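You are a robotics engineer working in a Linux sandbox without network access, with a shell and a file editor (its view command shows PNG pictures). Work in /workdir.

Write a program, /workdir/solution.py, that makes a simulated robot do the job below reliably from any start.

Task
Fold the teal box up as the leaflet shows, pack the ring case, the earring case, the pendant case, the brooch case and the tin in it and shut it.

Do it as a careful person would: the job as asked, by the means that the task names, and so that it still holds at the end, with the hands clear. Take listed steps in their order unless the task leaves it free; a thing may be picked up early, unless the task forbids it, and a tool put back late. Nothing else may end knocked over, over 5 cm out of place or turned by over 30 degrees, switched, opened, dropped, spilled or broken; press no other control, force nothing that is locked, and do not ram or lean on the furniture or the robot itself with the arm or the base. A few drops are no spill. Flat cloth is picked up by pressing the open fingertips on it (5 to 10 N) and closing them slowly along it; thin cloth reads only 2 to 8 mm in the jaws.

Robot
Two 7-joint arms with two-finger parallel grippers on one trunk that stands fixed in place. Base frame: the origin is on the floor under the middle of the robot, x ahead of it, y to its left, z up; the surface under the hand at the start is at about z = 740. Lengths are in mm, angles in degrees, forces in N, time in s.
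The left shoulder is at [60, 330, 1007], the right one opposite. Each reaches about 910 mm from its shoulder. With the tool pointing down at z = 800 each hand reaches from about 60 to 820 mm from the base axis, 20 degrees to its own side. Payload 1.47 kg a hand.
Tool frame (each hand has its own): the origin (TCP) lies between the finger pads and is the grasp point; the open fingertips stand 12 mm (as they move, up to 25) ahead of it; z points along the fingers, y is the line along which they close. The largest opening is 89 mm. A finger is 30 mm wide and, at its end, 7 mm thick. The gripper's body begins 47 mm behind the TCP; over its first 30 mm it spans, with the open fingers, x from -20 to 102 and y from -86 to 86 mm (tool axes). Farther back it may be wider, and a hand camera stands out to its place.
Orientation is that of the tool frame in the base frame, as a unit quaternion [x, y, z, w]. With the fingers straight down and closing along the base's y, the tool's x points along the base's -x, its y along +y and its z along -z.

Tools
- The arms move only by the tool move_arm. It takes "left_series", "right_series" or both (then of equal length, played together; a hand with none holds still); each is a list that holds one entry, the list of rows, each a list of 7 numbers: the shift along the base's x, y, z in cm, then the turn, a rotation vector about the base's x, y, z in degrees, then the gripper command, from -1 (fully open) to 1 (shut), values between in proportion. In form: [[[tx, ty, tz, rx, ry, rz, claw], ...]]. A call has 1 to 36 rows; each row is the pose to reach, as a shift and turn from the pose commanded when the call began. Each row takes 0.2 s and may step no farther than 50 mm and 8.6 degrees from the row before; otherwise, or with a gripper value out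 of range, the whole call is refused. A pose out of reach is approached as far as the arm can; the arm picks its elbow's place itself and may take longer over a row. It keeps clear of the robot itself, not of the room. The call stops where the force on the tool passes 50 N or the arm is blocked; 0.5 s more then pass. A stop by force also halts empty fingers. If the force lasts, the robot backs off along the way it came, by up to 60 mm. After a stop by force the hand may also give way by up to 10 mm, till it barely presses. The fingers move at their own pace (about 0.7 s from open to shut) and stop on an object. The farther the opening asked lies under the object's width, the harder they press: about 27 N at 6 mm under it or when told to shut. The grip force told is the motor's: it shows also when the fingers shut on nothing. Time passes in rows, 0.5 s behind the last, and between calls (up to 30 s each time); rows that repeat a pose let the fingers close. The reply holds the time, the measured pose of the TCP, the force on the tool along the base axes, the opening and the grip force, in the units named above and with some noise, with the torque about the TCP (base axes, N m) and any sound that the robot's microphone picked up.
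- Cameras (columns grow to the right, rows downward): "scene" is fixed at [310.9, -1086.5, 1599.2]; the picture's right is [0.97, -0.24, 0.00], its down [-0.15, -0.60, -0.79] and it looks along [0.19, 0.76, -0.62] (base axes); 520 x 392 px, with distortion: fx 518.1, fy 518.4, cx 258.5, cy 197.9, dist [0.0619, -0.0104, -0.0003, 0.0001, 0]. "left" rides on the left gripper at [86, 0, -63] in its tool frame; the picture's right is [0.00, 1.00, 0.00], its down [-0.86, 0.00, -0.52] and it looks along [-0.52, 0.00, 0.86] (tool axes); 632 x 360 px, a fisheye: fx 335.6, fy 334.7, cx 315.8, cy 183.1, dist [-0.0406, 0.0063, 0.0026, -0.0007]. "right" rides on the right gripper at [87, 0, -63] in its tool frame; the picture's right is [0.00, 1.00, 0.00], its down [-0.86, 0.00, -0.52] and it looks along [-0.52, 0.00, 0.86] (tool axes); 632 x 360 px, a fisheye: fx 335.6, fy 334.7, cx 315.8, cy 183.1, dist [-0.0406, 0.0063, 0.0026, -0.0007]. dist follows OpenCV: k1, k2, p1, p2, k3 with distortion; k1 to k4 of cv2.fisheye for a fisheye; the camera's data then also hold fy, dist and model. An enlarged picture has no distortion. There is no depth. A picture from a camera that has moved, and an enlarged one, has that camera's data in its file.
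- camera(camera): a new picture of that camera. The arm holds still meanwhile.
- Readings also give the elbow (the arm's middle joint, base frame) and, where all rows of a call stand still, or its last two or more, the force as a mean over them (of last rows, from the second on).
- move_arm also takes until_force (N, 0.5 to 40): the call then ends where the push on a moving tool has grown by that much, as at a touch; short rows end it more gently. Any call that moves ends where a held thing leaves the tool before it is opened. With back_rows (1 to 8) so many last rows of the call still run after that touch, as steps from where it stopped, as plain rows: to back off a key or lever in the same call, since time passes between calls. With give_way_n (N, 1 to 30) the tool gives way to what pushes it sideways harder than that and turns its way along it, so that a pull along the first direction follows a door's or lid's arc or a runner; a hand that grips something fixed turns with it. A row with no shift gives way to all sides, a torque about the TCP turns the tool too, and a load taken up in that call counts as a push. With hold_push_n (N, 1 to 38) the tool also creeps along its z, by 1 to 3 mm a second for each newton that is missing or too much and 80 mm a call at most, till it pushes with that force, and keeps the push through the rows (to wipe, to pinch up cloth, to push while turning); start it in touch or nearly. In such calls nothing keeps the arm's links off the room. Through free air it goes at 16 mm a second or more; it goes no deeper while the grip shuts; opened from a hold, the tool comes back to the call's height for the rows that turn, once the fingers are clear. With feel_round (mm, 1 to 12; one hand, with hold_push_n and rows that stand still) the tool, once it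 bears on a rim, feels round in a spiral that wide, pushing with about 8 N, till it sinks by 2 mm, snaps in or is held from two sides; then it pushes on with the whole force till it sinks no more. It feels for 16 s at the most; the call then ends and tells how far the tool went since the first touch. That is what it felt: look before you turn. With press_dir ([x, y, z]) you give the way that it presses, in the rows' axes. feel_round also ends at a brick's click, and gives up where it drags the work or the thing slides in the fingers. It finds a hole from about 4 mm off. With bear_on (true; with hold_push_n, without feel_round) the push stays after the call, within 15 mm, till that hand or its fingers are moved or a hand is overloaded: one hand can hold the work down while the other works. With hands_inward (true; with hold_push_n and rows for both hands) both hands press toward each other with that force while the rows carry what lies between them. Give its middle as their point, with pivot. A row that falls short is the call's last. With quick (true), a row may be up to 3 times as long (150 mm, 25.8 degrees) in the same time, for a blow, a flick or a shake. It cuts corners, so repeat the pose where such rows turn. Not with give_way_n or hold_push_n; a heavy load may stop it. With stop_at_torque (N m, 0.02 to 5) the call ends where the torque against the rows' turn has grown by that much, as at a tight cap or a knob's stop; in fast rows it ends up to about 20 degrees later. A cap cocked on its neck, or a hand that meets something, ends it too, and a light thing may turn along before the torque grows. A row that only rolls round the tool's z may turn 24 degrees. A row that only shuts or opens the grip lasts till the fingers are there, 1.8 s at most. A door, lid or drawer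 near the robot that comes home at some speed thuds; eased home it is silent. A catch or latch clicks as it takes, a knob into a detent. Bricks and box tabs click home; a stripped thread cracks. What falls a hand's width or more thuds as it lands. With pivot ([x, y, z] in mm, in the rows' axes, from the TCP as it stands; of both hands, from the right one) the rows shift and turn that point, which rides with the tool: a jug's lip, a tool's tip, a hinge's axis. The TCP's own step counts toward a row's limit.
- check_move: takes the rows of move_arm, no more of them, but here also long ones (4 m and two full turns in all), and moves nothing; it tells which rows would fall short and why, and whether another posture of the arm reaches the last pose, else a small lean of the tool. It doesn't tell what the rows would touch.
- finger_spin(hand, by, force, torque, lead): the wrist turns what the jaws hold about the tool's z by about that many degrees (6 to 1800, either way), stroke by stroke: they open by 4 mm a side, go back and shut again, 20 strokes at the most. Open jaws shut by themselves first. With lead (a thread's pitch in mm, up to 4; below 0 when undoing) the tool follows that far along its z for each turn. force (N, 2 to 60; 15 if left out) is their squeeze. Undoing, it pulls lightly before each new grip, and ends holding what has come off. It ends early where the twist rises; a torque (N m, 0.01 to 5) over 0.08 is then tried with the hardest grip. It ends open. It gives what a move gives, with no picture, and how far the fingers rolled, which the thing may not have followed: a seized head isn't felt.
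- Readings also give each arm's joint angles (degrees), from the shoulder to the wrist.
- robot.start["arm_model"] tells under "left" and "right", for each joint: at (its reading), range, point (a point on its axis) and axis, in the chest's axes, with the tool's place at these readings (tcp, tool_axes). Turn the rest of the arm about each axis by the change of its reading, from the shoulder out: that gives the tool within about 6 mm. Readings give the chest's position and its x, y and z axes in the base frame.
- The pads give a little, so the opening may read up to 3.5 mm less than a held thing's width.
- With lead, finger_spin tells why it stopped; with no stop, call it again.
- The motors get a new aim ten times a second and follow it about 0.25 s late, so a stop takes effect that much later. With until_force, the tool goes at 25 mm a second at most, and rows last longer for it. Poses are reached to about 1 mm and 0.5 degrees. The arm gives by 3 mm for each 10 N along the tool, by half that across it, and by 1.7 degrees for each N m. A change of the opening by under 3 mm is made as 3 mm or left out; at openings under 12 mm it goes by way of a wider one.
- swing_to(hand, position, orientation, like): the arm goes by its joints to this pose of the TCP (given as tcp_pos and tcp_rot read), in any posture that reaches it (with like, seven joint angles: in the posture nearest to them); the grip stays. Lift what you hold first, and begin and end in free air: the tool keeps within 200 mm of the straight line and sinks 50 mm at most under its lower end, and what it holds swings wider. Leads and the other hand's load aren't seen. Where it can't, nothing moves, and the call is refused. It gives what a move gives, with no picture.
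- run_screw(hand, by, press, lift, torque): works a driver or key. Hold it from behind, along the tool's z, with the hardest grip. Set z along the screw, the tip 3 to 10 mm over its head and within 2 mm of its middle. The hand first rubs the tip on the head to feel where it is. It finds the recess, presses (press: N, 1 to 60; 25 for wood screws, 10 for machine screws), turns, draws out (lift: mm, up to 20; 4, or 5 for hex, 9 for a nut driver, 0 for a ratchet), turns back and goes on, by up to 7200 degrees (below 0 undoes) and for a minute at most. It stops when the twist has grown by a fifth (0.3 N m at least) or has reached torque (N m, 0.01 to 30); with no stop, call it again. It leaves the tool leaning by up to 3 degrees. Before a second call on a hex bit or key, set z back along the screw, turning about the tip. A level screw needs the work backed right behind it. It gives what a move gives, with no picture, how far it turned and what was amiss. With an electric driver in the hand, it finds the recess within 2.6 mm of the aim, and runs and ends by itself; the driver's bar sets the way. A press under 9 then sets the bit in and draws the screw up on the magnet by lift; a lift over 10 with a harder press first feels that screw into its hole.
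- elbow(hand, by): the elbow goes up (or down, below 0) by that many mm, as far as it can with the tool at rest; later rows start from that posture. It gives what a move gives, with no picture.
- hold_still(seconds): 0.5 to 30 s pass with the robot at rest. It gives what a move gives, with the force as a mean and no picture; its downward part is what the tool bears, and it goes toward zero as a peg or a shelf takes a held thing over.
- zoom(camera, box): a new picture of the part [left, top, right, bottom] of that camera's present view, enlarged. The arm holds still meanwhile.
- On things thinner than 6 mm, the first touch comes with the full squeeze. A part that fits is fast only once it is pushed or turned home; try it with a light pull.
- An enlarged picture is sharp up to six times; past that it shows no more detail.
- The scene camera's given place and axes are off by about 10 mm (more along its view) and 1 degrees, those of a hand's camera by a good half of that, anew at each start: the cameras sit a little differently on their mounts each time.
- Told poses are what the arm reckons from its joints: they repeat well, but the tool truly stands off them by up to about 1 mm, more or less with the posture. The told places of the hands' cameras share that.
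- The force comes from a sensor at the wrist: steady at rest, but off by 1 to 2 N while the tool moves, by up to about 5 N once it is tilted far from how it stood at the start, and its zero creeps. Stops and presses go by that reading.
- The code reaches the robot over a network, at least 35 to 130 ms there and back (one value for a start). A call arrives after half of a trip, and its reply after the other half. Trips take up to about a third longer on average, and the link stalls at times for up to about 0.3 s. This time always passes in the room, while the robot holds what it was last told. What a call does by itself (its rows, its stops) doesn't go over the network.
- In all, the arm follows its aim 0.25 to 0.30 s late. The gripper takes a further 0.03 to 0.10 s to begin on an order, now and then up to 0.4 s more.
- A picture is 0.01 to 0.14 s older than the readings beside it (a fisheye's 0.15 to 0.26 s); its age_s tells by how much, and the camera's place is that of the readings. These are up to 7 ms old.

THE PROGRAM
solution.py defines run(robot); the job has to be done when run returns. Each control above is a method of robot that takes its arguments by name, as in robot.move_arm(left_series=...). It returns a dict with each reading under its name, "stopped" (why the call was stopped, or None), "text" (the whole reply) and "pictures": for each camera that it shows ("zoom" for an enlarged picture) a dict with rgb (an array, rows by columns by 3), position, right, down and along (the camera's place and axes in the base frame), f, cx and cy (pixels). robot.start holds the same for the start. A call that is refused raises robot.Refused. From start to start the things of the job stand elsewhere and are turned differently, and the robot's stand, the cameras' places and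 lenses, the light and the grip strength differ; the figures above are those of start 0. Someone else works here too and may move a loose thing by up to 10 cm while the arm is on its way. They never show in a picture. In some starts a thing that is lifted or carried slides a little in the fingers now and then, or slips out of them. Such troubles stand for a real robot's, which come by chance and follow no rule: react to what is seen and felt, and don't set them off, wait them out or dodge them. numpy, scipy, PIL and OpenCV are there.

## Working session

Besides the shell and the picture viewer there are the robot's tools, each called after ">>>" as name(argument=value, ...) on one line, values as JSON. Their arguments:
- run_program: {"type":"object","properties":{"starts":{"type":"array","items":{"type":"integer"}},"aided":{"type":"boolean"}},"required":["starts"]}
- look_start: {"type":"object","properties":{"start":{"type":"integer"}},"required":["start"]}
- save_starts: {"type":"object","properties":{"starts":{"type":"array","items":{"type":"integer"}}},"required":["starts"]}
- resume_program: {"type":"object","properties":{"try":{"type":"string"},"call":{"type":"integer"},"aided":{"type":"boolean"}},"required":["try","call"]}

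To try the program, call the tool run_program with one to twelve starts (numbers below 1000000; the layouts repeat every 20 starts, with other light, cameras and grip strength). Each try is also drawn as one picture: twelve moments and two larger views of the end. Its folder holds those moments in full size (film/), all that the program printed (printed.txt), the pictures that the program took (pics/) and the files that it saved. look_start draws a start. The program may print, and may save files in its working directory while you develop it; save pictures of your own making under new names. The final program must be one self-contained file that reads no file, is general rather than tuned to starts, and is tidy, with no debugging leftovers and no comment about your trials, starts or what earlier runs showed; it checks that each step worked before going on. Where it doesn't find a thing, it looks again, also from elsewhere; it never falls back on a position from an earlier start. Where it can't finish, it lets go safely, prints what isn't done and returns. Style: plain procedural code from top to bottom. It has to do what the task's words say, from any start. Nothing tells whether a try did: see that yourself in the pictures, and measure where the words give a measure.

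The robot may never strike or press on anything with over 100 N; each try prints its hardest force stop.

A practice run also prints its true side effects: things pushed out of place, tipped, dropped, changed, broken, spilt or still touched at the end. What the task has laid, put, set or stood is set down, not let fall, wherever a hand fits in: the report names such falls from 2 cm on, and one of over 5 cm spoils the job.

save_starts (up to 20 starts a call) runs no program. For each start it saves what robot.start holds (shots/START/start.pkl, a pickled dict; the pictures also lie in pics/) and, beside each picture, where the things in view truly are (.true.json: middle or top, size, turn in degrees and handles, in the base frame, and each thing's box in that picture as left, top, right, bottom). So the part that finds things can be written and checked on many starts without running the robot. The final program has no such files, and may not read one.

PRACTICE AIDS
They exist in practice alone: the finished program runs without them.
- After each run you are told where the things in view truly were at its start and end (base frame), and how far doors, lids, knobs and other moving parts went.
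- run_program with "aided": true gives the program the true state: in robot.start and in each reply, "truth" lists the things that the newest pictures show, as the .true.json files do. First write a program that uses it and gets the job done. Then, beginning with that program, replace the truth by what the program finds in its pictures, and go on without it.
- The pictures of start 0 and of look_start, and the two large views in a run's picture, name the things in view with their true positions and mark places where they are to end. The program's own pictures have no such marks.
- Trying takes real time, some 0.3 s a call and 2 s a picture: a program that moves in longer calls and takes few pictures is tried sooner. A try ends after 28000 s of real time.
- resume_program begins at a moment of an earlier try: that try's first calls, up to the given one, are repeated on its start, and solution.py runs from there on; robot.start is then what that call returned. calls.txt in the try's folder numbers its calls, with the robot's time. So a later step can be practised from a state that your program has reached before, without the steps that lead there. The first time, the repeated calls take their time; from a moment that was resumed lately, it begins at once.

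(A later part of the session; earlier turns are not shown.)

```bash
cd /workdir && cat src/f_pack.py
```

```text
# ---------------------------------------------------------------- packing
# A grasp is the hand, its axes, the width between the jaws and the fingertips' place from the thing's foot.

SLOTS = {"ring case": (-63, 26, 1), "earring case": (0, 28, 1), "pendant case": (39, -39, 0),
         "brooch case": (-48, -38, 0), "tin": (63, 26, 1)}      # u, v, and which of these the jaws close along
FREE_FLOOR = vec((-89, -76), (89, 58))
BITE = 13                   # how far below a thing's top the fingertips reach


def rectangle(x0, x1, y0, y1, z):
    return rim([(x0, y0), (x1, y0), (x1, y1), (x0, y1)], 7) * (1, 1, 0) + (0, 0, z)


def hand_points(gap):
    """Points on the hand's outside, in its own axes from between the fingertips."""
    half = np.vstack([rectangle(-15, 15, gap / 2, gap / 2 + out, -back)
                      for out, back in ((7, 0), (14, 10), (14, 26), (14, 43), (28, 52), (41, 60))]
                     + [rectangle(-37, 37, 0, 55, -64), rectangle(75, 112, 0, 25, -62), rectangle(-45, 45, 0, 45, -150)])
    return np.vstack([half, half * (1, -1, 1)])


def clearance(points, name):
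    """For each set of points, how far it keeps from the box's walls, the clutter and all things but this one."""
    blocks = [(*S["items"][item], S["sizes"][item], ground_under(S["items"][item])) for item in S["items"].keys() - {name}]
    for panel, (R, shift_) in panel_frames(S["angles"]).items():
        corners = RIMS[panel] @ R.T + shift_
        low, high = corners.min(axis=0) - CARD / 2, corners.max(axis=0) + CARD / 2
        if high[2] > 10:
            blocks.append((*to_base((low + high) / 2)[:2], S["box"][2], (*(high - low)[:2], high[2]), TABLE))
    room = on_map(room_round(S["clutter"]), points, 99) + np.maximum(points[..., 2] - TABLE - 30, 0) / 2
    for x, y, yaw, size, floor in blocks:
        offset = (points[..., 0] - x + 1j * (points[..., 1] - y)) / complex(*cs(yaw))
        room = np.minimum(room, np.maximum.reduce([abs(offset.real) - size[0] / 2, abs(offset.imag) - size[1] / 2,
                                                   points[..., 2] - floor - size[2]]))
    return room.min(axis=-1)


def grasp_cost(name, feet, grasp):
    """How hard it is to have this grasp with the thing's foot at each of these points."""
    hand, axes, width, offset = grasp
    room = clearance((feet + offset)[:, None] + hand_points(width + 16) @ axes.T, name)
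    position = feet + offset - 25 * axes[:, 2]
    return (30 * np.maximum(3 - room, 0) + 2 * np.maximum(10 - room, 0) + abs(wrist_roll(hand, position, axes)) / 40
            + 3 * np.maximum(strain(hand, position, axes), strain(hand, position + 130 * UP, axes)))


def foot(name):
    return vec(*S["items"][name][:2], ground_under(S["items"][name]))


def fits_slot(name, grasp):
    return grasp[1][2, 2] < -0.999 and grasp[2] == S["sizes"][name][SLOTS[name][2]]


def hand_for(name):
    return "left" if S["items"][name][1] > 0 else "right"


def choose_grasp(name):
    """The best way to take a thing, if possible one that also sets it into the box, and its cost."""
    hand, yaw, size = hand_for(name), S["items"][name][2], S["sizes"][name]
    options = []
    for spin in range(0, 360, 30 if name == "tin" else 90):
        for lean in (0, 14, 28, 42):
            camera, slant = heading(yaw + spin), cs(lean)[1]
            axes = frame(slant * camera - cs(lean)[0] * UP, camera)
            grasp = hand, axes, size[spin % 180 == 0], 6 * slant * camera + max(size[2] - BITE, 5 + 15 * slant) * UP
            cost = grasp_cost(name, foot(name)[None], grasp)[0] + lean / 3 + 25 * (not fits_slot(name, grasp))
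            options.append((cost + 3 * abs(axes - S["aim"][hand][1]).max(), grasp))
    cost, grasp = min(options, key=lambda option: option[0])
    log('  grasp', name, hand, 'cost', cost, 'fingers', grasp[1][:, 2] * 100, 'camera', bearing(grasp[1][:, 0]), grasp[2])
    return cost, grasp


def grasp_pose(place, grasp, above, gap):
    _, axes, width, offset = grasp
    return place + offset + above * UP - finger_length(width) * axes[:, 2], axes, gap


def holding(grasp):
    return abs(opening(grasp[0]) - grasp[2] + 1) < 5


def search_item(name):
    """Look for a thing all over the table; it may have fallen on its side."""
    for height in (1080, 1020):
        if find_items(survey(height), [name], 1.2, fallen=True):
            return
    raise Failed(f"the {name} was not found")


def pick(name):
    """Take a thing off the table. Returns the grasp, or None if it is not in the fingers."""
    for _ in range(5):
        hand, axes, width, _ = grasp = choose_grasp(name)[1]
        stand_back(other(hand))
        travel(hand, grasp_pose(foot(name), grasp, 80, width + 16))
        before = foot(name)
        views = [look(hand)]
        if not find_items(views, [name], 0.55, reach=150):
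            return None
        S["clutter"] &= grow(table_map(views, "wood") == 0, 1)
        grasp = choose_grasp(name)[1]
        if grasp[0] == hand and np.linalg.norm(foot(name) - before) < 15 and abs(grasp[1] - axes).max() < 0.22:
            break
    else:
        return None
    move(hand, grasp_pose(foot(name), grasp, 45, width + 16))
    tare(hand)
    if move(hand, grasp_pose(foot(name), grasp, 0, None), step=5, until_force=6):
        set_gap(hand, width - 8)
        log('  gripped', opening(hand), force(hand))
        if holding(grasp) and shift(hand, 30 * UP) and holding(grasp):
            S["carried"] = name, grasp
            return grasp
        move(hand, grasp_pose(foot(name), grasp, 1, None), step=5, until_force=6)
        set_gap(hand, width + 16)
    shift(hand, 90 * UP)
    return None


def carry_over(place, grasp):
    """Carry the thing steadily to above that place, just high enough to clear the walls."""
    hand = grasp[0]
    (p0, R0, _), (p1, R1, _) = S["aim"][hand], grasp_pose(place, grasp, 78, None)
    spin = wrist_roll(hand, p1, R1) - wrist_roll(hand, p0, R0)
    spin += wrap(bearing(R1[:, 0]) - bearing(R0[:, 0]) - spin)
    middle = (p0 + p1) / 2 - (abs(p1[0] - p0[0]) / 4, 0, 0)
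    move(hand, (vec(*p0[:2], p1[2]), None, None), (vec(*middle[:2], p1[2]), turn(spin / 2 * UP) @ R0, None), (p1, R1, None), step=22)


def set_down(name, place, grasp, early=14):
    """Set the thing down there. Returns False if it slipped out, or met something more than early above its place."""
    hand, axes, width, _ = grasp
    if holding(grasp):
        carry_over(place, grasp)
    if holding(grasp):
        tare(hand)
        move(hand, grasp_pose(place, grasp, -1.5, None), step=5, until_force=6)
    off, kept = measured(hand)[0] - grasp_pose(place, grasp, 0, None)[0], holding(grasp)
    log('  set', name, tip(hand), off, opening(hand), force(hand))
    if kept and off[2] > early:
        shift(hand, (78 - off[2]) * UP)
        return False
    S["items"][name] = vec(*(place + off)[:2], bearing(axes[:, 0 if width == S["sizes"][name][1] else 1]))
    set_gap(hand, width + 5)
    del S["carried"]
    shift(hand, max(125 - off[2], 30) * UP)
    return kept


def free_spot(name, grasp):
    """A place on the table near the thing, with room all round and easy to reach."""
    hand, spots = grasp[0], CELLS[::3, ::3].reshape(-1, 3)
    room = room_round(S["clutter"] | ~S["table"] | footprint() | item_cells(S["items"].keys() - {name}))
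    cost = (np.linalg.norm(spots - foot(name), axis=1) / 25 + short_of(room, spots, 90)
            + short_of(room_round(S["clutter"]), spots, 135)
            + np.maximum(abs(stretch(hand, spots, -UP) - 470) - 130, 0) + np.maximum(-SIDE[hand] * spots[:, 1], 0))
    best = np.argsort(cost)[:150]
    return spots[best[np.argmin(cost[best] + grasp_cost(name, spots[best], grasp))]]


def free_slot(name, grasp):
    """The place nearest to the thing's slot where it and the fingers fit into the box, and the grasp turned for it."""
    (hand, _, width, offset), size = grasp, S["sizes"][name]
    depth = size[0] + size[1] - width
    points = np.vstack([hand_points(width + 5), *[rectangle(-k * depth / 2, k * depth / 2, -k * width / 2, k * width / 2, offset[2])
                                                  for k in (0.4, 1)]])
    options = []
    for closing, (camera, half) in enumerate(((V, (width / 2, depth / 2)), (U, (depth / 2, width / 2)))):
        spots = np.mgrid[-150:151:3, -120:121:3].reshape(2, -1).T + SLOTS[name][:2]
        spots = spots[np.all((spots - half >= FREE_FLOOR[0]) & (spots + half <= FREE_FLOOR[1]), axis=1)]
        places = to_base(np.c_[spots, np.full(len(spots), CARD)])
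        for way in (camera, -camera):
            axes = frame(-UP, along(way))
            room = clearance((places + offset)[:, None] + points @ axes.T, name)
            cost = (np.linalg.norm(spots - SLOTS[name][:2], axis=1) + 12 * np.maximum(4 - room, 0) + 40 * (closing != SLOTS[name][2])
                    + strain(hand, places + offset, axes) + abs(wrist_roll(hand, places, axes)) / 30)
            options.append((cost.min(), room[cost.argmin()], places[cost.argmin()], (hand, axes, width, offset)))
    _, room, place, grasp = min(options, key=lambda option: option[0])
    log('  slot', name, to_box(place), 'room', room)
    if room < -1:
        raise Failed(f"there is no room for the {name} in the box")
    return place, grasp


def overhang(name):
    """How far a thing reaches beyond the part of the floor that the lid's flap and wings leave free."""
    points = item_outline(name, S["sizes"][name])[0] * complex(*cs(S["items"][name][2]))
    placed = to_box(foot(name) + np.c_[points.real, points.imag, 0 * points.real])[:, :2]
    return max((FREE_FLOOR[0] - placed).max(), (placed - FREE_FLOOR[1]).max())


def near(pose, other_pose):
    return np.linalg.norm((pose - other_pose)[:2]) < 12 and abs(wrap(4 * (pose[2] - other_pose[2]))) < 4 * 15


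def put_aside():
    """Set what is in the fingers down on the table."""
    name, grasp = S["carried"]
    return set_down(name, free_spot(name, grasp), grasp, 30)


def drag(name):
    """With the fingertips on its top, slide a thing away from the box's walls."""
    hand, top = hand_for(name), to_box(foot(name)) + S["sizes"][name][2] * UP
    attitude = leaning(0, 0, U)
    stand_back(other(hand))
    travel(hand, at((*top[:2], HOVER), attitude))
    if not move(hand, at(top - 6 * UP, attitude), step=5, until_force=5):
        bear(hand, 7 * UP, 2)
        nudge(hand, 28 * unit((*(vec(*SLOTS[name][:2]) / 2 - top[:2]), 0)), step=5)
    let_go(hand)


def set_in_box(name, grasp):
    """Set the carried thing into its slot. Returns whether that went well."""
    for attempt in range(3):
        carry_over(*free_slot(name, grasp))
        find_items(locate(), S["packed"] if attempt else [], 0.7, reach=40)
        place, grasp = free_slot(name, grasp)
        if set_down(name, place, grasp):
            return True
        if "carried" not in S:
            break
    return False


def pack(name):
    """Put a thing into its slot. One that lies awkwardly is first moved to a free spot; one that has
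    fallen into the box is put right if the fingers get round it or if it is in the lid's way."""
    if name not in S["items"]:
        search_item(name)
    for _ in range(8):
        hemmed_in = overhang(name) < 30 and choose_grasp(name)[0] > 110
        if hemmed_in and overhang(name) < 5:
            return
        grasp = drag(name) if hemmed_in else pick(name)
        placed = grasp and fits_slot(name, grasp) and set_in_box(name, grasp)
        aside = "carried" in S and put_aside()
        if "carried" in S:
            raise Failed(f"there is nowhere to set the {name} down")
        pose = S["items"][name]
        if not ((placed or aside) and find_items([look(hand) for hand in SIDE], [name], 0.55, reach=150)):
            search_item(name)
        if placed and near(S["items"][name], pose):
            S["items"][name] = pose
            return
    raise Failed(f"the {name} could not be put into the box")


# ---------------------------------------------------------------- shutting

BRACE = leaning(0, -1.2, U)
BACK_CREASE, LID_CREASE = vec(0, -81.5, 1.5), vec(0, -81.5, 59.6)


def behind_lid(crease, radius, angle, lean):
    """The back hand's fingers against the lid's outer face, this far from a crease."""
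    point = crease + radius * ray(-V, angle) + 1.5 * ray(-V, angle - 90) + 15 * ray(-V, -lean)
    return at(point, leaning(0, np.tan(np.radians(lean)), -V))


def lift_lid():
    """Lift the lid and the back wall off the table, by the corner where the flap stands up."""
    hand, attitude, length = S["back"], leaning(0, -0.07, -V), BACK_CREASE[1] - FLAP_HINGE + 1.5
    reach_edge(hand, BACK_CREASE - (length + 30) * V, -V, attitude)
    if not seat(hand, BACK_CREASE - (length + 2) * V, -V, attitude, 4):
        raise Failed("the fingers did not find the lid's edge")
    start = S["aim"][hand][0] + along(length * V)
    for angle, inward in ((8, 0), (18, 0), (30, 2), (45, 6)):
        move(hand, (start + along((length - inward) * ray(-V, angle) + angle / 18 * ray(-V, angle + 90)), None, None), step=20)
        log('  lift', angle, force(hand)); peek()


def shut_lid():
    """Sweep the lid over, tuck its flap in behind the front wall, and press it home."""
    front, back = S["front"], S["back"]

    def on_flap(v, z):
        return at((0, v + 4.5, z - 5.4), BRACE)

    travel(front, at((0, 110, 130), BRACE))
    lower(front, at((0, 105, 32), BRACE))
    move(front, at((0, 88.5, 32), BRACE))
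    if S["angles"]["back wall"] < 25:
        lift_lid()
    else:
        travel(back, behind_lid(BACK_CREASE, 230, 35, 0))
    move(back, behind_lid(BACK_CREASE, 195, 60, 15), behind_lid(BACK_CREASE, 187, 78, 30), *[behind_lid(LID_CREASE, *step) for step in (
        (128, 90, 35), (125, 105, 35), (110, 120, 30), (85, 135, 20), (62, 148, 8), (55, 155, 0))], step=10)
    log('  over', force(back)); peek()
    move(front, on_flap(115, 40), on_flap(115, 130), on_flap(96, 130), on_flap(77, 108), on_flap(69, 100), on_flap(60, 95), step=10)
    log('  flap', force(front), force(back)); peek()
    for angle, v, z in ((159, 61, 86), (162, 62, 81), (165, 64, 78)):
        move_hands({back: [behind_lid(LID_CREASE, 55, angle, 0)], front: [on_flap(v, z)]})
        log('  tuck', force(front), force(back)); peek()
    move(front, on_flap(90, 95), on_flap(90, 120))
    for angle in (170, 175, 179):
        move(back, behind_lid(LID_CREASE, 55, angle, 0))
        log('  down', force(back)); peek()
        if force(back)[2] > 9:
            raise Failed("the lid caught on something")
    move(front, at((0, 62, 100), leaning(0, -0.6, U)))
    tare(front)
    move(front, at((0, 62, 68), leaning(0, -0.6, U)), step=5, until_force=8)
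    let_go(back)
    for load in (6, 16):
        bear(front, load * UP)
    log('  pressed', tip(front), force(front)); peek()
    if not 56 < tip(front)[2] < 67:
        raise Failed("the lid did not come down on the walls")


def shut():
    S["stand"] = {hand: 150 for hand in SIDE}
    for _ in range(3):
        try:
            shut_lid()
            pressed = True
        except Failed as trouble:
            print(f"lid: {trouble}")
            pressed = False
        for hand in (S["front"], S["back"]):
            let_go(hand)
            shift(hand, along((V if hand == S["front"] else -V) * 40) + 40 * UP)
        clear_hands()
        S["angles"].update({"back wall": 88, "lid": 92, "flap": 90})
        locate([{"back wall": wall, "lid": lid} for wall in (0, 40, 55, 70, 88) for lid in (0, 20, 40, 55, 70, 80)])
        if pressed and S["angles"]["back wall"] + S["angles"]["lid"] > 174:
            return
    raise Failed("the lid would not stay shut")
```

```bash
cd /workdir && cat src/c_vision.py
```

```text
# ---------------------------------------------------------------- seeing

TIP_FROM_CAMERA = vec(0, 18.2, 112)     # the end of the shut fingers, in a hand camera's axes

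WOOD_HUE = 0.17 - 0.38j                 # a hue is log(red / green) + 1j * log(blue / green)
HUES = {"wood": 0, "teal": -0.75 + 0.35j, "ring case": 0.25 + 0.85j, "earring case": 0.55 + 0.38j,
        "pendant case": -0.28 + 0.68j, "brooch case": -0.15 + 0.33j, "tin": -0.42j}     # less the wood's
SIZES = {"ring case": (46, 46, 32), "earring case": (55, 42, 26), "pendant case": (70, 46, 26),
         "brooch case": (50, 50, 28), "tin": (47, 47, 24)}
TIN_LID = 8                             # below its yellow lid the tin mirrors the table


def colours(rgb):
    return cv2.GaussianBlur(rgb.astype(np.float32), (0, 0), 0.7).transpose(2, 0, 1)


def grow(mask, radius):
    return cv2.dilate(mask.astype(np.uint8), cv2.getStructuringElement(cv2.MORPH_ELLIPSE, (2 * radius + 1,) * 2)) > 0


def distance_to(mask):
    return cv2.distanceTransform((~mask).astype(np.uint8), cv2.DIST_L2, cv2.DIST_MASK_PRECISE)


def read_picture(hand, picture):
    """Sort the pixels by colour. "edge" and "rim" are signed distances from the card's edge and from
    the bare ground's, in pictures of twice the size."""
    view = dict(picture, hand=hand, axes=np.column_stack([picture[key] for key in ("right", "down", "along")]))
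    r, g, b = colours(cv2.resize(picture["rgb"], None, fx=2, fy=2, interpolation=cv2.INTER_CUBIC)).clip(0) + 3
    hue = np.log(r / g) + 1j * np.log(b / g)
    plain = (abs(hue - WOOD_HUE) < 0.2) & (g > 45)
    hue -= np.median(hue[plain].real) + 1j * np.median(hue[plain].imag) if plain.sum() > 5000 else WOOD_HUE
    kind = np.argmin([abs(hue - known) for known in HUES.values()], axis=0)
    masks = {name: kind == index for index, name in enumerate(HUES)}
    masks["wood"] &= (abs(hue) < 0.13) & (g > 35) & (g > 0.5 * cv2.dilate(g * masks["wood"], np.ones((41, 41))))
    teal = masks["teal"] = (hue.real < -0.4) & grow(~grow(~masks["teal"] | (hue.real > -0.6), 1), 5)
    to_ground = distance_to(grow(~grow(~masks["wood"], 1), 6) & ~teal)
    view["edge"] = np.where(teal, 0.5 - to_ground, distance_to(teal) - 0.5) / 2
    view["edge"][to_ground > distance_to(~teal) + 2] = np.nan
    ground = ~grow(~grow(masks["wood"] | teal, 2), 2)
    blobs = cv2.connectedComponents(np.pad(np.uint8(~ground), 1, constant_values=1))[1]
    masks["bare tin"] = masks["tin"] | masks["brooch case"] & (g > 70)
    masks["brooch case"] &= (blobs != blobs[0, 0])[1:-1, 1:-1]
    view["rim"] = np.where(ground, distance_to(~ground) - 0.5, 0.5 - distance_to(ground)) / 2
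    return {**view, **{name: mask[::2, ::2] for name, mask in masks.items()}}


def look(hand):
    return read_picture(hand, command("camera", camera=hand)["pictures"][hand])


def camera_pose(view, mount):
    """The camera's place and axes, put right by the shift and turn found for its mount."""
    return view["position"] + view["axes"] @ mount[:3], view["axes"] @ turn(mount[3:])


def project(view, points, mount=None):
    place, axes = camera_pose(view, S["mount"][view["hand"]] if mount is None else mount)
    x, y, z = np.moveaxis((points - place) @ axes, -1, 0)
    radius = np.hypot(x, y) + 1e-9
    angle = np.arctan2(radius, z)
    scale = angle * np.polyval([*view["dist"][::-1], 1], np.minimum(angle, 1.4) ** 2) / radius
    return np.stack([view["cx"] + view["f"] * x * scale, view["cy"] + view["fy"] * y * scale], axis=-1)


def sample(image, pixels, outside=0.0):
    return map_coordinates(image, np.moveaxis(pixels, -1, 0)[::-1], float, order=1, cval=outside)


def panel_pixels(view, pose, angles, mount=None):
    """Each panel's rim in the picture, on the face that is turned to the camera."""
    faces = []
    for name, (R, shift_) in panel_frames(angles).items():
        points = to_base(RIMS[name] @ R.T + shift_, pose)
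        normal = box_axes(pose[2]) @ R[:, 2]
        faces.append(points + normal * CARD / 2 * np.sign(normal @ (view["position"] - points[0])))
    return project(view, np.vstack(faces), mount)


def silhouette(view, pixels):
    mask = np.zeros(view["teal"].shape, np.uint8)
    for face in np.split(pixels, np.cumsum([len(points) for points in RIMS.values()])[:-1]):
        cv2.fillPoly(mask, [np.round(face * 8).astype(np.int32)], 1, shift=3)
    return mask > 0


def fingertip_pixel(views):
    """Where the shut fingers end in the pictures of one hand: they are what stays dark in all of them."""
    bright = np.max([colours(view["rgb"]).mean(axis=0) for view in views], axis=0)[160:300, 250:380]
    dark = bright < np.median(bright[-10:, 50:80]) + 35
    top = np.flatnonzero(dark.sum(axis=1) < 18).max(initial=0) + 1
    return vec(250 + np.nonzero(dark[top + 4:top + 14])[1].mean(), 159.5 + top)


def fit_box(views, slack, tips=(), scales=(12, 6, 3, 2, 1, 1)):
    """Lay the model's outline on the card's edges in the pictures.

    Refines the box's pose and the folds named in slack (name: degrees that it may be off); with tips
    (for each hand a view and its fingertip's pixel) also the cameras' mounts.
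    Returns the share of the visible outline that lies on an edge.
    """
    start = np.r_[S["box"], [S["angles"][name] for name in slack], S["mount"]["left"], S["mount"]["right"]]
    spread = np.r_[20, 20, 5, list(slack.values()), [5, 5, 5, 0.6, 0.6, 0.6] * len(tips)]

    def unpack(x):
        return x[:3], {**S["angles"], **dict(zip(slack, x[3:]))}, {"left": x[-12:-6], "right": x[-6:]}

    def outline(x):
        pose, angles, mounts = unpack(x)
        return [panel_pixels(view, pose, angles, mounts[view["hand"]]) for view in views]

    def misses(x, outer):
        mounts = unpack(x)[2]
        return np.concatenate(
            [project(view, view["position"] + view["axes"] @ TIP_FROM_CAMERA, mounts[view["hand"]]) - pixel
             for view, pixel in tips] +
            [sample(view["edge"], 2 * pixels[chosen] + 0.5, np.nan)
             for view, pixels, chosen in zip(views, outline(x), outer)])

    x = start.copy()
    steps = np.eye(len(x))[:len(spread)] * np.clip(spread / 8, 0.1, 0.5)[:, None]
    steps[2] /= 3
    for scale in scales:
        outer = [sample(grow(~grow(silhouette(view, pixels), 2), 3), pixels) > 0.2
                 for view, pixels in zip(views, outline(x))]
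        miss = misses(x, outer)
        slopes = np.column_stack([(misses(x + step, outer) - misses(x - step, outer)) / (2 * step.sum())
                                  for step in steps])
        seen = np.isfinite(miss + slopes.sum(axis=1))
        miss, slopes = miss[seen], slopes[seen]
        weights = 0.5 / (1 + (miss / scale) ** 2) ** 2
        weights[:2 * len(tips)] = 10
        x[:len(spread)] -= np.linalg.solve(slopes.T * weights @ slopes + np.diag(spread ** -2.0),
                                           slopes.T * weights @ miss + (x - start)[:len(spread)] / spread ** 2)
    S["box"], S["angles"], S["mount"] = unpack(x)
    return np.sum(abs(miss) < 2) / max(len(miss), 30)


def search_box(views, reach, turns):
    """Coarse search round the present pose: for each turn the pose that puts most card on teal and least
    on wood, the best first."""
    points = np.vstack([(0.9 * RIMS[name][::4] + 0.1 * RIMS[name].mean(axis=0)) @ R.T + shift_
                        for name, (R, shift_) in panel_frames(S["angles"]).items()])
    span = np.arange(-reach, reach + 1, 12.0)
    shifts = vec(*[(x, y, 0) for x in span for y in span])
    best = []
    for yaw in S["box"][2] + turns:
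        placed = to_base(points, (*S["box"][:2], yaw)) + shifts[:, None]
        score = sum(sample(view["teal"] - 2.0 * view["wood"], project(view, placed)).sum(axis=1) for view in views)
        best.append((score.max(), *(S["box"][:2] + shifts[score.argmax(), :2]), yaw))
    return vec(*sorted(best, reverse=True))[:, 1:]


def table_map(views, key, height=0.0):
    """In how many of the views each cell of the table shows this kind of pixel."""
    return sum(sample(view[key], project(view, CELLS + UP * height)) > 0.5 for view in views)


def find_blank(views):
    """Find the flat blank, and with it how the hand cameras sit on their mounts."""
    count, blobs, sizes, _ = cv2.connectedComponentsWithStats((table_map(views, "teal") > 0).astype(np.uint8))
    if count < 2:
        return False
    blank = CELLS[blobs == 1 + sizes[1:, cv2.CC_STAT_AREA].argmax()]
    S["mirror"], S["box"] = 1, vec(*blank.mean(axis=0)[:2], 0)
    poses = search_box(views, 84, np.arange(0, 360, 8))
    fits = []
    for pose in poses[0], poses[abs(wrap(poses[:, 2] - poses[0, 2])) > 90][0]:
        S["mirror"] = 1 if abs(wrap(pose[2])) < 90 else -1
        S["box"] = vec(*pose[:2], wrap(2 * pose[2]) / 2)
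        fits.append((fit_box(views, {}, scales=(20, 12, 8, 5)), S["mirror"], *S["box"]))
    S["mirror"], S["box"] = max(fits)[1], vec(*max(fits)[2:])
    own = [[view for view in views if view["hand"] == hand] for hand in SIDE]
    return fit_box(views, {}, [(group[0], fingertip_pixel(group)) for group in own]) > 0.7


def item_outline(name, size):
    """Points round a thing's foot and the outward normals there, as complex numbers."""
    if name == "tin" and size == SIZES[name]:
        normals = np.exp(2j * np.pi * np.arange(24) / 24)
        return normals * size[0] / 2, normals
    normals = np.repeat([1, 1j, -1, -1j], 6)
    points = normals * (1 + 1j * np.tile(np.linspace(-0.75, 0.75, 6), 4))
    return (points.real * size[0] + 1j * points.imag * size[1]) / 2, normals


def item_match(views, name, size, colour, poses, floor, blur):
    """For each pose (x, y, yaw), in how many views' worth the thing's outline lies on the ground's rim."""
    points, normals = item_outline(name, size)
    spin = np.exp(1j * np.radians(poses[:, 2:]))
    points, normals = points * spin + poses[:, :1] + 1j * poses[:, 1:2], normals * spin
    total = 0
    for view in views:
        facing = ((complex(*view["position"][:2]) - points) / normals).real > 0
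        heights = floor + np.where(facing, size[2] - TIN_LID if colour == "tin" else 0, size[2])
        pixels = project(view, np.stack([points.real, points.imag, heights], axis=-1))
        total += np.mean(1 / (1 + (sample(view["rim"], 2 * pixels + 0.5, 99) / blur) ** 4), axis=1)
    return total


def ground_under(place):
    """The height of the table here, or of the card that lies on it."""
    return TABLE + CARD * (on_map(footprint(), place) > 0.5)


def find_item(views, name, size, colour, where):
    """Look for a thing on the cells marked in where. Returns in how many views' worth its outline and
    its colour are seen, and its pose."""
    coloured = cv2.blur(np.float32(table_map(views, colour, size[2]) * where), (7, 7))
    rest = coloured - cv2.blur(coloured, (21, 21))
    starts, best = [S["items"][name]] if name in S["items"] else [], (0, None)
    while len(starts) < 8 and rest.max() > 0.22:
        starts.append(vec(*CELLS[np.unravel_index(rest.argmax(), rest.shape)][:2], S["box"][2]))
        rest[np.linalg.norm(CELLS[..., :2] - starts[-1][:2], axis=-1) < 45] = 0
    for pose in starts:
        floor = ground_under(pose)
        for step, spin, turns, blur in ((6, 15, 6, 5), (2, 4, 4, 3), (0.6, 1.2, 4, 2))[pose is S["items"].get(name):]:
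            turns *= (name, size) != ("tin", SIZES["tin"])
            poses = pose + np.mgrid[-4:5, -4:5, -turns:turns + 1].reshape(3, -1).T * (step, step, spin)
            match = item_match(views, name, size, colour, poses, floor, blur)
            pose = poses[match.argmax()]
        score = min(match.max(), 2.5 * on_map(coloured, pose))
        if score > best[0]:
            best = score, pose
    return best


def footprint():
    """The cells of the table that the box covers."""
    mask = np.zeros(CELLS.shape[:2], np.uint8)
    for name, (R, shift_) in panel_frames(S["angles"]).items():
        cv2.fillPoly(mask, [cell_of(to_base(RIMS[name] @ R.T + shift_))[:, ::-1].round().astype(np.int32)], 1)
    return mask > 0


def cell_of(points):
    return (points[..., :2] - CELLS[0, 0, :2]) / CELL


def on_map(cells, points, outside=0.0):
    """What a map of the table holds at these points."""
    return sample(cells, cell_of(np.asarray(points)[None])[..., ::-1], outside)[0]


def map_table(views):
    """Note where the table begins, where the five things lie, and which cells hold anything else."""
    wood, box = table_map(views, "wood") > 0, grow(footprint(), 2)
    _, blobs, sizes, _ = cv2.connectedComponentsWithStats(np.uint8(~grow(~wood & ~box, 3)))
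    top = blobs == 1 + sizes[1:, cv2.CC_STAT_AREA].argmax()
    columns = np.flatnonzero(top.any(axis=0) & (abs(CELLS[0, :, 1]) < 450))
    slope, offset = siegelslopes(top.argmax(axis=0)[columns] - 3, columns)
    rows, columns = np.indices(top.shape)
    S["table"] = rows > slope * columns + offset
    for _ in SIZES:
        if len(find_items(views, [name for name in SIZES if name not in S["items"]], 1.2)) == 0:
            break
    strange = ~wood & ~box & (rows > slope * columns + offset + 2)
    blobs = cv2.connectedComponents(np.uint8(strange))[1]
    shadows = np.isin(blobs, blobs[item_cells(S["items"])]) & item_cells(S["items"], 50)
    S["clutter"] = strange & ~shadows & ~item_cells(S["items"], 22)


def item_cells(names, margin=0):
    """The cells of the table under these things."""
    cells = np.zeros(CELLS.shape[:2], bool)
    for name in names:
        (x, y, yaw), size = S["items"][name], S["sizes"][name]
        offset = ((CELLS[..., 0] - x) + 1j * (CELLS[..., 1] - y)) / complex(*cs(yaw))
        cells |= (abs(offset.real) < size[0] / 2 + margin) & (abs(offset.imag) < size[1] / 2 + margin)
    return cells


def ways_to_lie(name):
    """The sizes that a thing may have after a fall, each with the colour that it then shows."""
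    a, b, c = SIZES[name]
    if name == "tin":
        return [((a, b, c), "tin"), ((a, b, c), "bare tin"), ((a, c, b), "bare tin")]
    return [(size, name) for size in ((a, b, c), (a, c, b), (b, c, a))]


def find_items(views, names, needed, reach=np.inf, fallen=False):
    """Find these things, within reach of where they last lay. The black one comes last, since the
    shadows on the others look like it. Returns the names of those that were found."""
    found = []
    for name in sorted(names, key=lambda name: name == "brooch case"):
        where = S["table"] & ~item_cells(S["items"].keys() - {name}, 12)
        if name in S["items"]:
            where &= np.linalg.norm(CELLS[..., :2] - S["items"][name][:2], axis=-1) < reach
            where &= grow(~S["clutter"], 3) if "clutter" in S else True
        ways = ways_to_lie(name) if fallen else [(S["sizes"][name], S["colours"][name])]
        (score, pose), way = max(((find_item(views, name, *way, where), way) for way in ways), key=lambda fit: fit[0][0])
        log('    item', name, round(score, 2), pose, way)
        if score > needed:
            S["items"][name], (S["sizes"][name], S["colours"][name]) = pose, way
            found.append(name)
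    return found


def agreement(views, pose, angles):
    """How many more teal pixels than wooden ones the box covers with these folds."""
    masks = [silhouette(view, panel_pixels(view, pose, angles)) for view in views]
    return sum(int(view["teal"][mask].sum()) - int(view["wood"][mask].sum()) for view, mask in zip(views, masks))


def follow_box(views):
    """Bring the box's pose and its loose folds up to date. Returns whether the model fits the pictures."""
    slack = {name: 4 for name, angle in S["angles"].items() if angle not in (0, 90)}
    box, angles = S["box"], S["angles"]

    def fit_from(pose):
        S["box"], S["angles"] = pose, angles
        share = fit_box(views, slack)
        return share, S["box"], S["angles"]

    share, *state = fit_from(box)
    if share < 0.62:
        S["box"], S["angles"] = box, angles
        for pose in search_box(views, 120, np.arange(-40, 41, 5))[:8]:
            found, *candidate = fit_from(pose)
            if found > share and agreement(views, *candidate) > agreement(views, *state):
                share, state = found, candidate
    log('    share', round(share, 2))
    S["box"], S["angles"] = state if share > 0.5 else (box, angles)
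    for name in S["packed"]:
        x, y, yaw = S["items"][name]
        S["items"][name] = vec(*to_base(vec(x - box[0], y - box[1], 0) @ box_axes(box[2]))[:2], yaw + S["box"][2] - box[2])
    return share > 0.5


def locate(options=()):
    """Look at the box with both hands' cameras. Options are ways that it may now be folded; of those
    that fit the pictures, the one nearest to what is expected is taken."""
    views = [look(hand) for hand in SIDE]
    if options:
        expected = S["angles"]
        S["angles"] = max((expected | option for option in [{}, *options]), key=lambda angles: (
            agreement(views, S["box"], angles) - 15 * sum(abs(angles[name] - expected[name]) for name in angles)))
    if follow_box(views):
        return views
    free = [hand for hand in SIDE if hand not in S["load"] and tip(hand)[2] > 100]
    for hand in free:
        shift(hand, 120 * UP, step=35)
        views.append(look(hand))
        shift(hand, -120 * UP, step=35)
    if not follow_box(views) and len(free) == 2:
        raise Failed("the box was lost from sight")
    return views
```

```bash
cd /workdir && for s in 22 34 31 25 36; do echo "== $s"; dev/S 058_start$s 'MARK shut' 'MARK end' 170 | head -40; done
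```

```text
== 22
MARK shut call 686 t 1138.9 [9, 13, -2, 110, 0, 57, 60] [-16, -21, 10, 147, 5, 54, 74]
 lift 8 [-0.5 -2.8 0.1]
 T fw=90 wt=88 iw=91 l=-1 f=88 fs=89 fww=94 ns=89 nww=95 (([3.5, 4.5]), (1.0), 0)
 lift 18 [-1. -2.8 0.8]
 T fw=90 wt=88 iw=91 f=77 fs=89 fww=94 ns=89 nww=95 (([3.5, 4.5]), (1.0), 0)
 lift 30 [-0.7 -3.9 2.5]
 T fw=90 wt=88 iw=91 l=2 f=70 fs=89 fww=94 ns=89 nww=95 (([3.7, 5.6]), (1.0), 0)
 lift 45 [-0.6 0.4 -0.3]
 T fw=90 wt=88 iw=91 l=4 f=67 fs=89 fww=94 ns=89 nww=95 (([3.8, 2.2]), (0.8), 0)
 over [-0.2 0.7 2.2]
 T fw=90 wt=88 iw=91 bw=91 l=63 f=67 fbe=98 nbe=99 nww=95 (([3.8, 1.7]), (0.6), 0)
 flap [1. 2.3 0.8] [-0.3 -0.5 0.8]
 T fw=90 wt=88 iw=91 bw=86 l=70 f=102 fbe=96 nbe=96 nww=95 (([2.9, 1.4]), (0.6), 0)
 tuck [0.4 2.5 0.3] [-0.5 -0.5 1.9]
 T fw=90 wt=88 iw=91 bw=86 l=73 f=103 fbe=92 nbe=92 nww=95 (([3.1, 0.8]), (0.5), 0)
 tuck [ 0.7 2.4 -0.6] [-0.9 -1.1 3.5]
 T fw=90 wt=88 iw=91 bw=86 l=75 f=103 fbe=91 nbe=91 nww=95 (([3.1, 0.5]), (0.6), 0)
 tuck [-0.5 2.4 -0.9] [-0.8 -1.2 4.5]
 T fw=90 wt=88 iw=91 bw=87 l=77 f=101 fbe=91 nbe=91 nww=95 (([3.1, 0.5]), (0.6), 0)
 down [-0.4 1.7 2.1]
 T fw=90 wt=88 iw=91 bw=87 l=83 f=94 fbe=90 nbe=90 nww=95 (([3.1, 0.5]), (0.6), 0)
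 down [-0.5 1.5 2.5]
 T fw=90 wt=88 iw=91 bw=88 l=88 f=91 fbe=89 nbe=89 nww=94 (([3.1, 0.5]), (0.6), 0)
 down [-0.3 1.9 2.1]
 T fw=90 wt=88 iw=91 bw=88 l=91 f=89 fbe=90 nbe=90 nww=94 (([3.1, 0.5]), (0.6), 0)
 pressed [ 0.5 62.5 61. ] [-0.2 0.1 14. ]
 T fw=90 wt=88 iw=91 bw=88 l=93 f=87 fww=94 nbe=90 nww=94 (([3.1, 0.5]), (0.6), 0)
 LOC 749 [504.5 -6. -15.1] err [ 1.5 3. -0.2] fw=90/90 wt=88/90 iw=91/90 bw=88/85 l=93/93 f=87/90 fs=89/90 fbe=90/97 fww=94/94 ns=89/90 nbe=90/97 nww=94/96
PRINT The box is folded, packed and shut.
MARK end call 749 t 1230.6 [23, 12, -1, 111, 0, 57, 75] [38, -3, -14, 129, -1, 54, 108]
== 34
MARK shut call 762 t 1246.8 [4, 11, -7, 112, 2, 57, 58] [9, -4, -4, 130, 0, 53, 80]
 lift 8 [-0. -2.6 0.2]
 T fw=90 wt=89 iw=91 l=-1 f=88 fs=89 fww=96 ns=89 nww=95 (([2.8, 3.2]), (1.0), 0)
 lift 18 [-0.2 -2.3 0.8]
 T fw=90 wt=89 iw=91 f=78 fs=89 fww=96 ns=89 nww=95 (([2.8, 3.7]), (1.2), 0)
 lift 30 [-0.2 -3.5 1.9]
 T fw=90 wt=89 iw=91 l=2 f=71 fs=89 fww=96 ns=89 nww=95 (([3.5, 4.8]), (1.4), 0)
 lift 45 [-0.1 0.3 -0.2]
 T fw=90 wt=88 iw=91 l=5 f=68 fww=96 ns=89 nww=95 (([3.1, 1.6]), (1.1), 0)
 over [0.6 0.4 2. ]
 T fw=90 wt=88 iw=91 bw=91 l=63 f=67 nbe=98 nww=95 (([3. , 1.2]), (0.9), 0)
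 flap [1.9 2.5 0.9] [-0.2 -0.6 0.6]
 T fw=90 wt=88 iw=91 bw=86 l=70 f=102 nbe=94 nww=95 (([2.7, 1.1]), (1.2), 0)
 tuck [ 1.2 2.7 -0.2] [-0.8 -1.2 1.9]
 T fw=90 wt=88 iw=91 bw=86 l=73 f=104 nbe=91 nww=95 (([2.7, 1.1]), (1.2), 0)
 tuck [ 1.4 2.4 -0.5] [-0.7 -0.6 3. ]
 T fw=90 wt=88 iw=91 bw=86 l=75 f=105 fbe=90 nbe=90 nww=95 (([2.8, 0.2]), (1.2), 0)
 tuck [ 0.4 2.5 -1.3] [-1.5 -1.3 4.7]
 T fw=90 wt=88 iw=91 bw=87 l=76 f=103 nbe=90 nww=95 (([2.8, 0.2]), (1.2), 0)
 down [0.2 1.6 2.2]
 T fw=90 wt=88 iw=91 bw=87 l=83 f=93 fbe=89 nbe=89 nww=95 (([2.8, 0.2]), (1.2), 0)
 down [0. 1.4 0.9]
 T fw=90 wt=88 iw=91 bw=88 l=88 f=91 fbe=89 nbe=89 nww=94 (([2.8, 0.2]), (1.2), 0)
 down [-0.1 1. 2.1]
 T fw=90 wt=88 iw=91 bw=88 l=91 f=89 fbe=90 nbe=90 nww=94 (([2.8, 0.2]), (1.2), 0)
 pressed [ 0.2 61.9 60.8] [-0. -0.6 13.1]
 T fw=90 wt=88 iw=91 bw=88 l=93 f=87 fww=95 nbe=90 nww=94 (([2.8, 0.2]), (1.2), 0)
 LOC 826 [540.3 76.9 -6.5] err [ 0.5 3.7 -0.5] fw=90/90 wt=88/90 iw=91/90 bw=88/85 l=93/92 f=87/90 fs=89/90 fbe=90/97 fww=95/96 ns=89/90 nbe=90/96 nww=94/95
PRINT The box is folded, packed and shut.
MARK end call 826 t 1338.0 [17, 10, -5, 114, 1, 56, 73] [33, 13, -4, 110, 1, 57, 104]
== 31
MARK shut call 779 t 1284.4 [-6, -6, 1, 133, 0, 53, 63] [8, -7, -2, 134, 0, 53, 75]
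 lift 8 [-0.5 0.2 -0.1]
 T fw=90 wt=88 iw=92 l=-1 f=81 fs=89 fww=95 ns=89 nww=95 (([0. , 2.8]), (0.7), 0)
 lift 18 [-0.5 0.4 -0. ]
 T fw=90 wt=88 iw=92 f=72 fs=89 fww=95 ns=89 nww=95 (([0. , 2.6]), (0.7), 0)
 lift 30 [-0.7 -0.8 0.4]
 T fw=90 wt=88 iw=92 l=1 f=69 fs=89 fww=95 ns=89 nww=95 (([0. , 2.8]), (0.7), 0)
 lift 45 [-1.4 -4.2 4. ]
 T fw=90 wt=88 iw=92 l=5 f=72 fs=89 fww=95 ns=89 nww=95 (([1.1, 5.3]), (0.9), 0)
 over [-0.1 0.7 3.2]
 T fw=90 wt=88 iw=92 bw=49 l=106 f=65 fww=111 nbe=147 nww=135 (([3. , 3.1]), (1.8), 0)
 flap [-0.4 -0.3 0.2] [-0.2 0.2 2.1]
 T fw=90 wt=88 iw=92 bw=49 l=106 f=65 fww=109 nbe=147 nww=135 (([3. , 3.1]), (1.8), 0)
 tuck [-0.2 -0.2 -0.1] [-1. -0.4 3.5]
 T fw=90 wt=88 iw=92 bw=49 l=108 f=65 fww=108 nbe=147 nww=138 (([3. , 3.1]), (1.8), 0)
 tuck [-0.4 -0.1 -0.2] [-0.7 -0. 4. ]
 T fw=90 wt=88 iw=92 bw=49 l=109 f=65 fww=106 nbe=147 nww=142 (([3. , 3.1]), (1.8), 0)
 tuck [-0.4 -0. -0. ] [-0.9 0.2 4.7]
 T fw=90 wt=88 iw=92 bw=50 l=111 f=65 fww=105 nbe=147 nww=146 (([3. , 3.1]), (1.8), 0)
 down [-3. -3. 9.9]
 T fw=90 wt=87 iw=92 bw=50 l=111 f=65 fww=105 nbe=148 nww=147 (([3. , 3.1]), (1.8), 0)
PRINT lid: the lid caught on something
 LOC 830 [478.3 86.9 0.4] err [-0.3 -0.3 -0.7] fw=90/90 wt=87/90 iw=92/90 bw=22/34 l=65/45 f=65/90 fs=89/90 fbe=102/97 fww=95/89 ns=89/90 nbe=98/92 nww=95/92
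 call 836 t 1386.0 stopped in row 36 (right hand): the arm was blocked; the com []
PRINT lid: the arm ran into something
 LOC 844 [480.7 88.7 2. ] err [-0.3 0.4 -0.1] fw=90/90 wt=87/90 iw=92/90 l=74/70 f=105/90 fww=95/89 nbe=98/94 nww=95/94
PRINT lid: the fingers did not find the lid's edge
 LOC 875 [477.3 98.7 0.8] err [-0.4 0.7 0.4] fw=90/90 wt=87/90 iw=92/90 l=84/84 f=95/90 fbe=102/97 fww=95/90 nww=95/95
MARK give_up call 875 t 1447.9 [-54, 3, 45, 134, 54, 66, -40] [34, 10, -2, 114, 0, 56, 98]
PRINT Stopped: the lid would not stay shut. Not done: shutting.
MARK end call 877 t 1453.5 [-54, 2, 45, 133, 54, 68, -40] [34, 9, -2, 113, 0, 58, 98]
== 25
MARK shut call 891 t 1388.8 [13, 10, -6, 113, 1, 56, 62] [-17, -18, 10, 144, 4, 54, 72]
 lift 8 [-0.9 -0.5 0.5]
 T fw=90 wt=88 iw=91 f=80 fs=89 fww=95 ns=89 nww=95 (([2.6, 2.4]), (1.2), 0)
 lift 18 [-0.4 0.2 0.2]
 T fw=90 wt=88 iw=91 f=71 fww=95 ns=89 nww=95 (([2.7, 2.6]), (1.3), 0)
 lift 30 [-1. -0.1 0.1]
 T fw=90 wt=88 iw=91 l=1 f=66 fs=89 fww=95 ns=89 nww=95 (([2.8, 3. ]), (1.5), 0)
 lift 45 [-0.6 -4.1 4. ]
 T fw=90 wt=88 iw=91 l=5 f=68 fs=89 fww=95 ns=89 nww=95 (([3.9, 6.1]), (1.4), 0)
 over [-0.9 0.7 3.6]
 T fw=90 wt=88 iw=91 bw=49 l=107 f=63 fww=111 nbe=149 nww=134 (([5.9, 3.3]), (2.5), 0)
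 flap [-0. 0.2 0.2] [-0.7 0.3 1.9]
 T fw=90 wt=88 iw=91 bw=49 l=107 f=63 fww=108 nbe=149 nww=133 (([6., 3.]), (2.5), 0)
 tuck [ 0.1 -0.2 0.1] [-1.1 -0.8 3.4]
 T fw=90 wt=88 iw=91 bw=49 l=108 f=63 fww=107 nbe=150 nww=137 (([5.9, 3.3]), (2.5), 0)
 tuck [0. 0.1 0.1] [-1. -0.5 3.7]
 T fw=90 wt=88 iw=91 bw=50 l=110 f=63 fww=106 nbe=150 nww=140 (([5.9, 3.3]), (2.5), 0)
 tuck [-0. -0.1 0.2] [-1.3 -0.2 4.7]
 T fw=90 wt=88 iw=91 bw=50 l=111 f=63 fww=105 nbe=150 nww=144 (([5.9, 3.3]), (2.5), 0)
 down [-3.7 -4. 11.7]
 T fw=90 wt=88 iw=91 bw=50 l=111 f=63 fww=105 nbe=150 nww=145 (([6.1, 3.7]), (2.5), 0)
PRINT lid: the lid caught on something
 LOC 935 [504. -7.7 -11.9] err [-2.6 0.3 -0.9] fw=90/90 wt=87/90 iw=92/90 bw=22/41 l=68/39 f=63/90 fww=95/90 nbe=98/90 nww=95/97
 over [-0.1 -0.3 3.1]
 T fw=90 wt=87 iw=92 bw=33 l=119 f=63 fww=105 nbe=151 nww=133 (([3.4, 3.1]), (1.3), 0)
 flap [0.5 0. 0.2] [ 0.2 -0.5 2. ]
 T fw=90 wt=87 iw=92 bw=33 l=119 f=63 fww=105 nbe=151 nww=133 (([3.4, 3.1]), (1.3), 0)
 tuck [ 0.2 -0. -0.1] [-0.5 -0.6 3.4]
 T fw=90 wt=87 iw=92 bw=34 l=120 f=63 fww=105 nbe=151 nww=137 (([3.4, 3.1]), (1.3), 0)
 tuck [ 0.3 -0. 0.1] [-1.1 -0.8 4.3]
 T fw=90 wt=87 iw=92 bw=34 l=121 f=63 fww=105 nbe=151 nww=141 (([3.4, 3.1]), (1.3), 0)
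 tuck [-0.1 -0.4 0. ] [-1.4 -1.1 5.8]
 T fw=90 wt=87 iw=92 bw=34 l=122 f=63 fww=103 nbe=152 nww=144 (([3.4, 3.1]), (1.3), 0)
 down [-4.1 -4.2 12.2]
 T fw=90 wt=87 iw=93 bw=35 l=122 f=63 fww=103 nbe=154 nww=142 (([3.4, 3.1]), (1.3), 0)
PRINT lid: the lid caught on something
 LOC 962 [505.6 -4.6 -11.4] err [-2.4 0.4 -0.8] fw=90/90 wt=86/90 iw=93/90 bw=20/32 l=75/53 f=63/90 fww=95/90 nbe=98/90 nww=95/93
 over [-0.2 -0.2 3.2]
 T fw=90 wt=86 iw=93 bw=29 l=122 f=63 fww=105 nbe=152 nww=131 (([3.7, 2.4]), (1.2), 0)
 flap [0.3 0.2 0.1] [-0.1 -0.3 2.5]
== 36
MARK shut call 728 t 1240.0 [-12, -4, -6, 131, -1, 53, 39] [23, -30, 8, 153, 5, 56, 109]
 lift 8 [-0.2 -0.6 0.1]
 T fw=90 wt=77 iw=102 l=9 f=84 fs=89 fww=96 ns=88 nww=95 (([1.9, 3.5]), (0.1), 0)
 lift 18 [ 0.1 -0.6 0.4]
 T fw=90 wt=77 iw=102 l=12 f=73 fs=89 fww=96 ns=88 nww=95 (([1.9, 3.3]), (0.1), 0)
 lift 30 [-0.4 0.2 -0.1]
 T fw=90 wt=77 iw=102 l=18 f=66 fs=89 fww=96 ns=88 nww=95 (([2.1, 3.6]), (0.2), 0)
 lift 45 [-0.3 -0.2 -0.1]
 T fw=90 wt=77 iw=102 l=34 f=66 fs=89 fww=96 ns=88 nww=95 (([2.5, 3.4]), (0.2), 0)
 over [-0. 0.7 3.5]
 T fw=90 wt=77 iw=102 bw=28 l=122 f=65 fww=115 nbe=146 nww=139 (([2.6, 3.2]), (0.5), 0)
 flap [-0.1 0.2 -0.1] [-0.1 0.7 2.5]
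 T fw=90 wt=77 iw=102 bw=28 l=123 f=65 fww=110 nbe=146 nww=139 (([2.6, 3.2]), (0.5), 0)
 tuck [-0.1 0.1 -0.2] [-0.6 0.8 3.6]
 T fw=90 wt=77 iw=102 bw=28 l=124 f=65 fww=108 nbe=146 nww=144 (([2.6, 3.2]), (0.5), 0)
 tuck [ 0. 0. -0.3] [-0.8 -0.4 5.6]
 T fw=90 wt=77 iw=102 bw=29 l=125 f=65 fww=107 nbe=147 nww=146 (([2.6, 3.2]), (0.5), 0)
 tuck [0. 0. 0.] [-0.4 0.2 3.1]
 T fw=90 wt=77 iw=102 bw=32 l=125 f=65 fww=107 nbe=164 nww=124 (([2.6, 3.2]), (0.5), 0)
 down [-1.1 -0.4 6.5]
 T fw=90 wt=77 iw=102 bw=34 l=125 f=65 fww=106 nbe=165 nww=126 (([2.6, 3.2]), (0.5), 0)
 down [-1.1 0.7 9.4]
 T fw=90 wt=77 iw=102 bw=35 l=125 f=65 fww=106 nbe=167 nww=131 (([2.6, 3.2]), (0.5), 0)
PRINT lid: the lid caught on something
 LOC 778 [406. 190.5 -11.7] err [-3. 0.8 1.1] fw=90/90 wt=77/90 iw=102/90 bw=18/29 l=77/65 f=65/90 fww=96/99 nbe=100/98 nww=95/96
 call 784 t 1334.8 stopped in row 36 (right hand): the arm was blocked; the com []
PRINT lid: the arm ran into something
 LOC 792 [406.7 192.3 -12.6] err [-2.3 2.9 0.2] fw=90/90 wt=77/90 iw=102/90 l=74/72 f=106/90 fbe=103/96 fww=96/99 nww=95/98
PRINT lid: the fingers did not find the lid's edge
 LOC 822 [405.5 193.7 -12.8] err [-1.5 3.3 0.7] fw=90/90 wt=77/90 iw=102/90 l=89/88 f=91/90 fbe=103/96 fww=96/99 nww=95/97
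MARK give_up call 822 t 1398.2 [-45, 9, 22, 124, 36, 83, -51] [54, 7, -4, 117, 1, 55, 130]
PRINT Stopped: the lid would not stay shut. Not done: shutting.
MARK end call 824 t 1402.7 [-45, 8, 22, 124, 36, 84, -50] [54, 6, -4, 117, 1, 57, 130]
```

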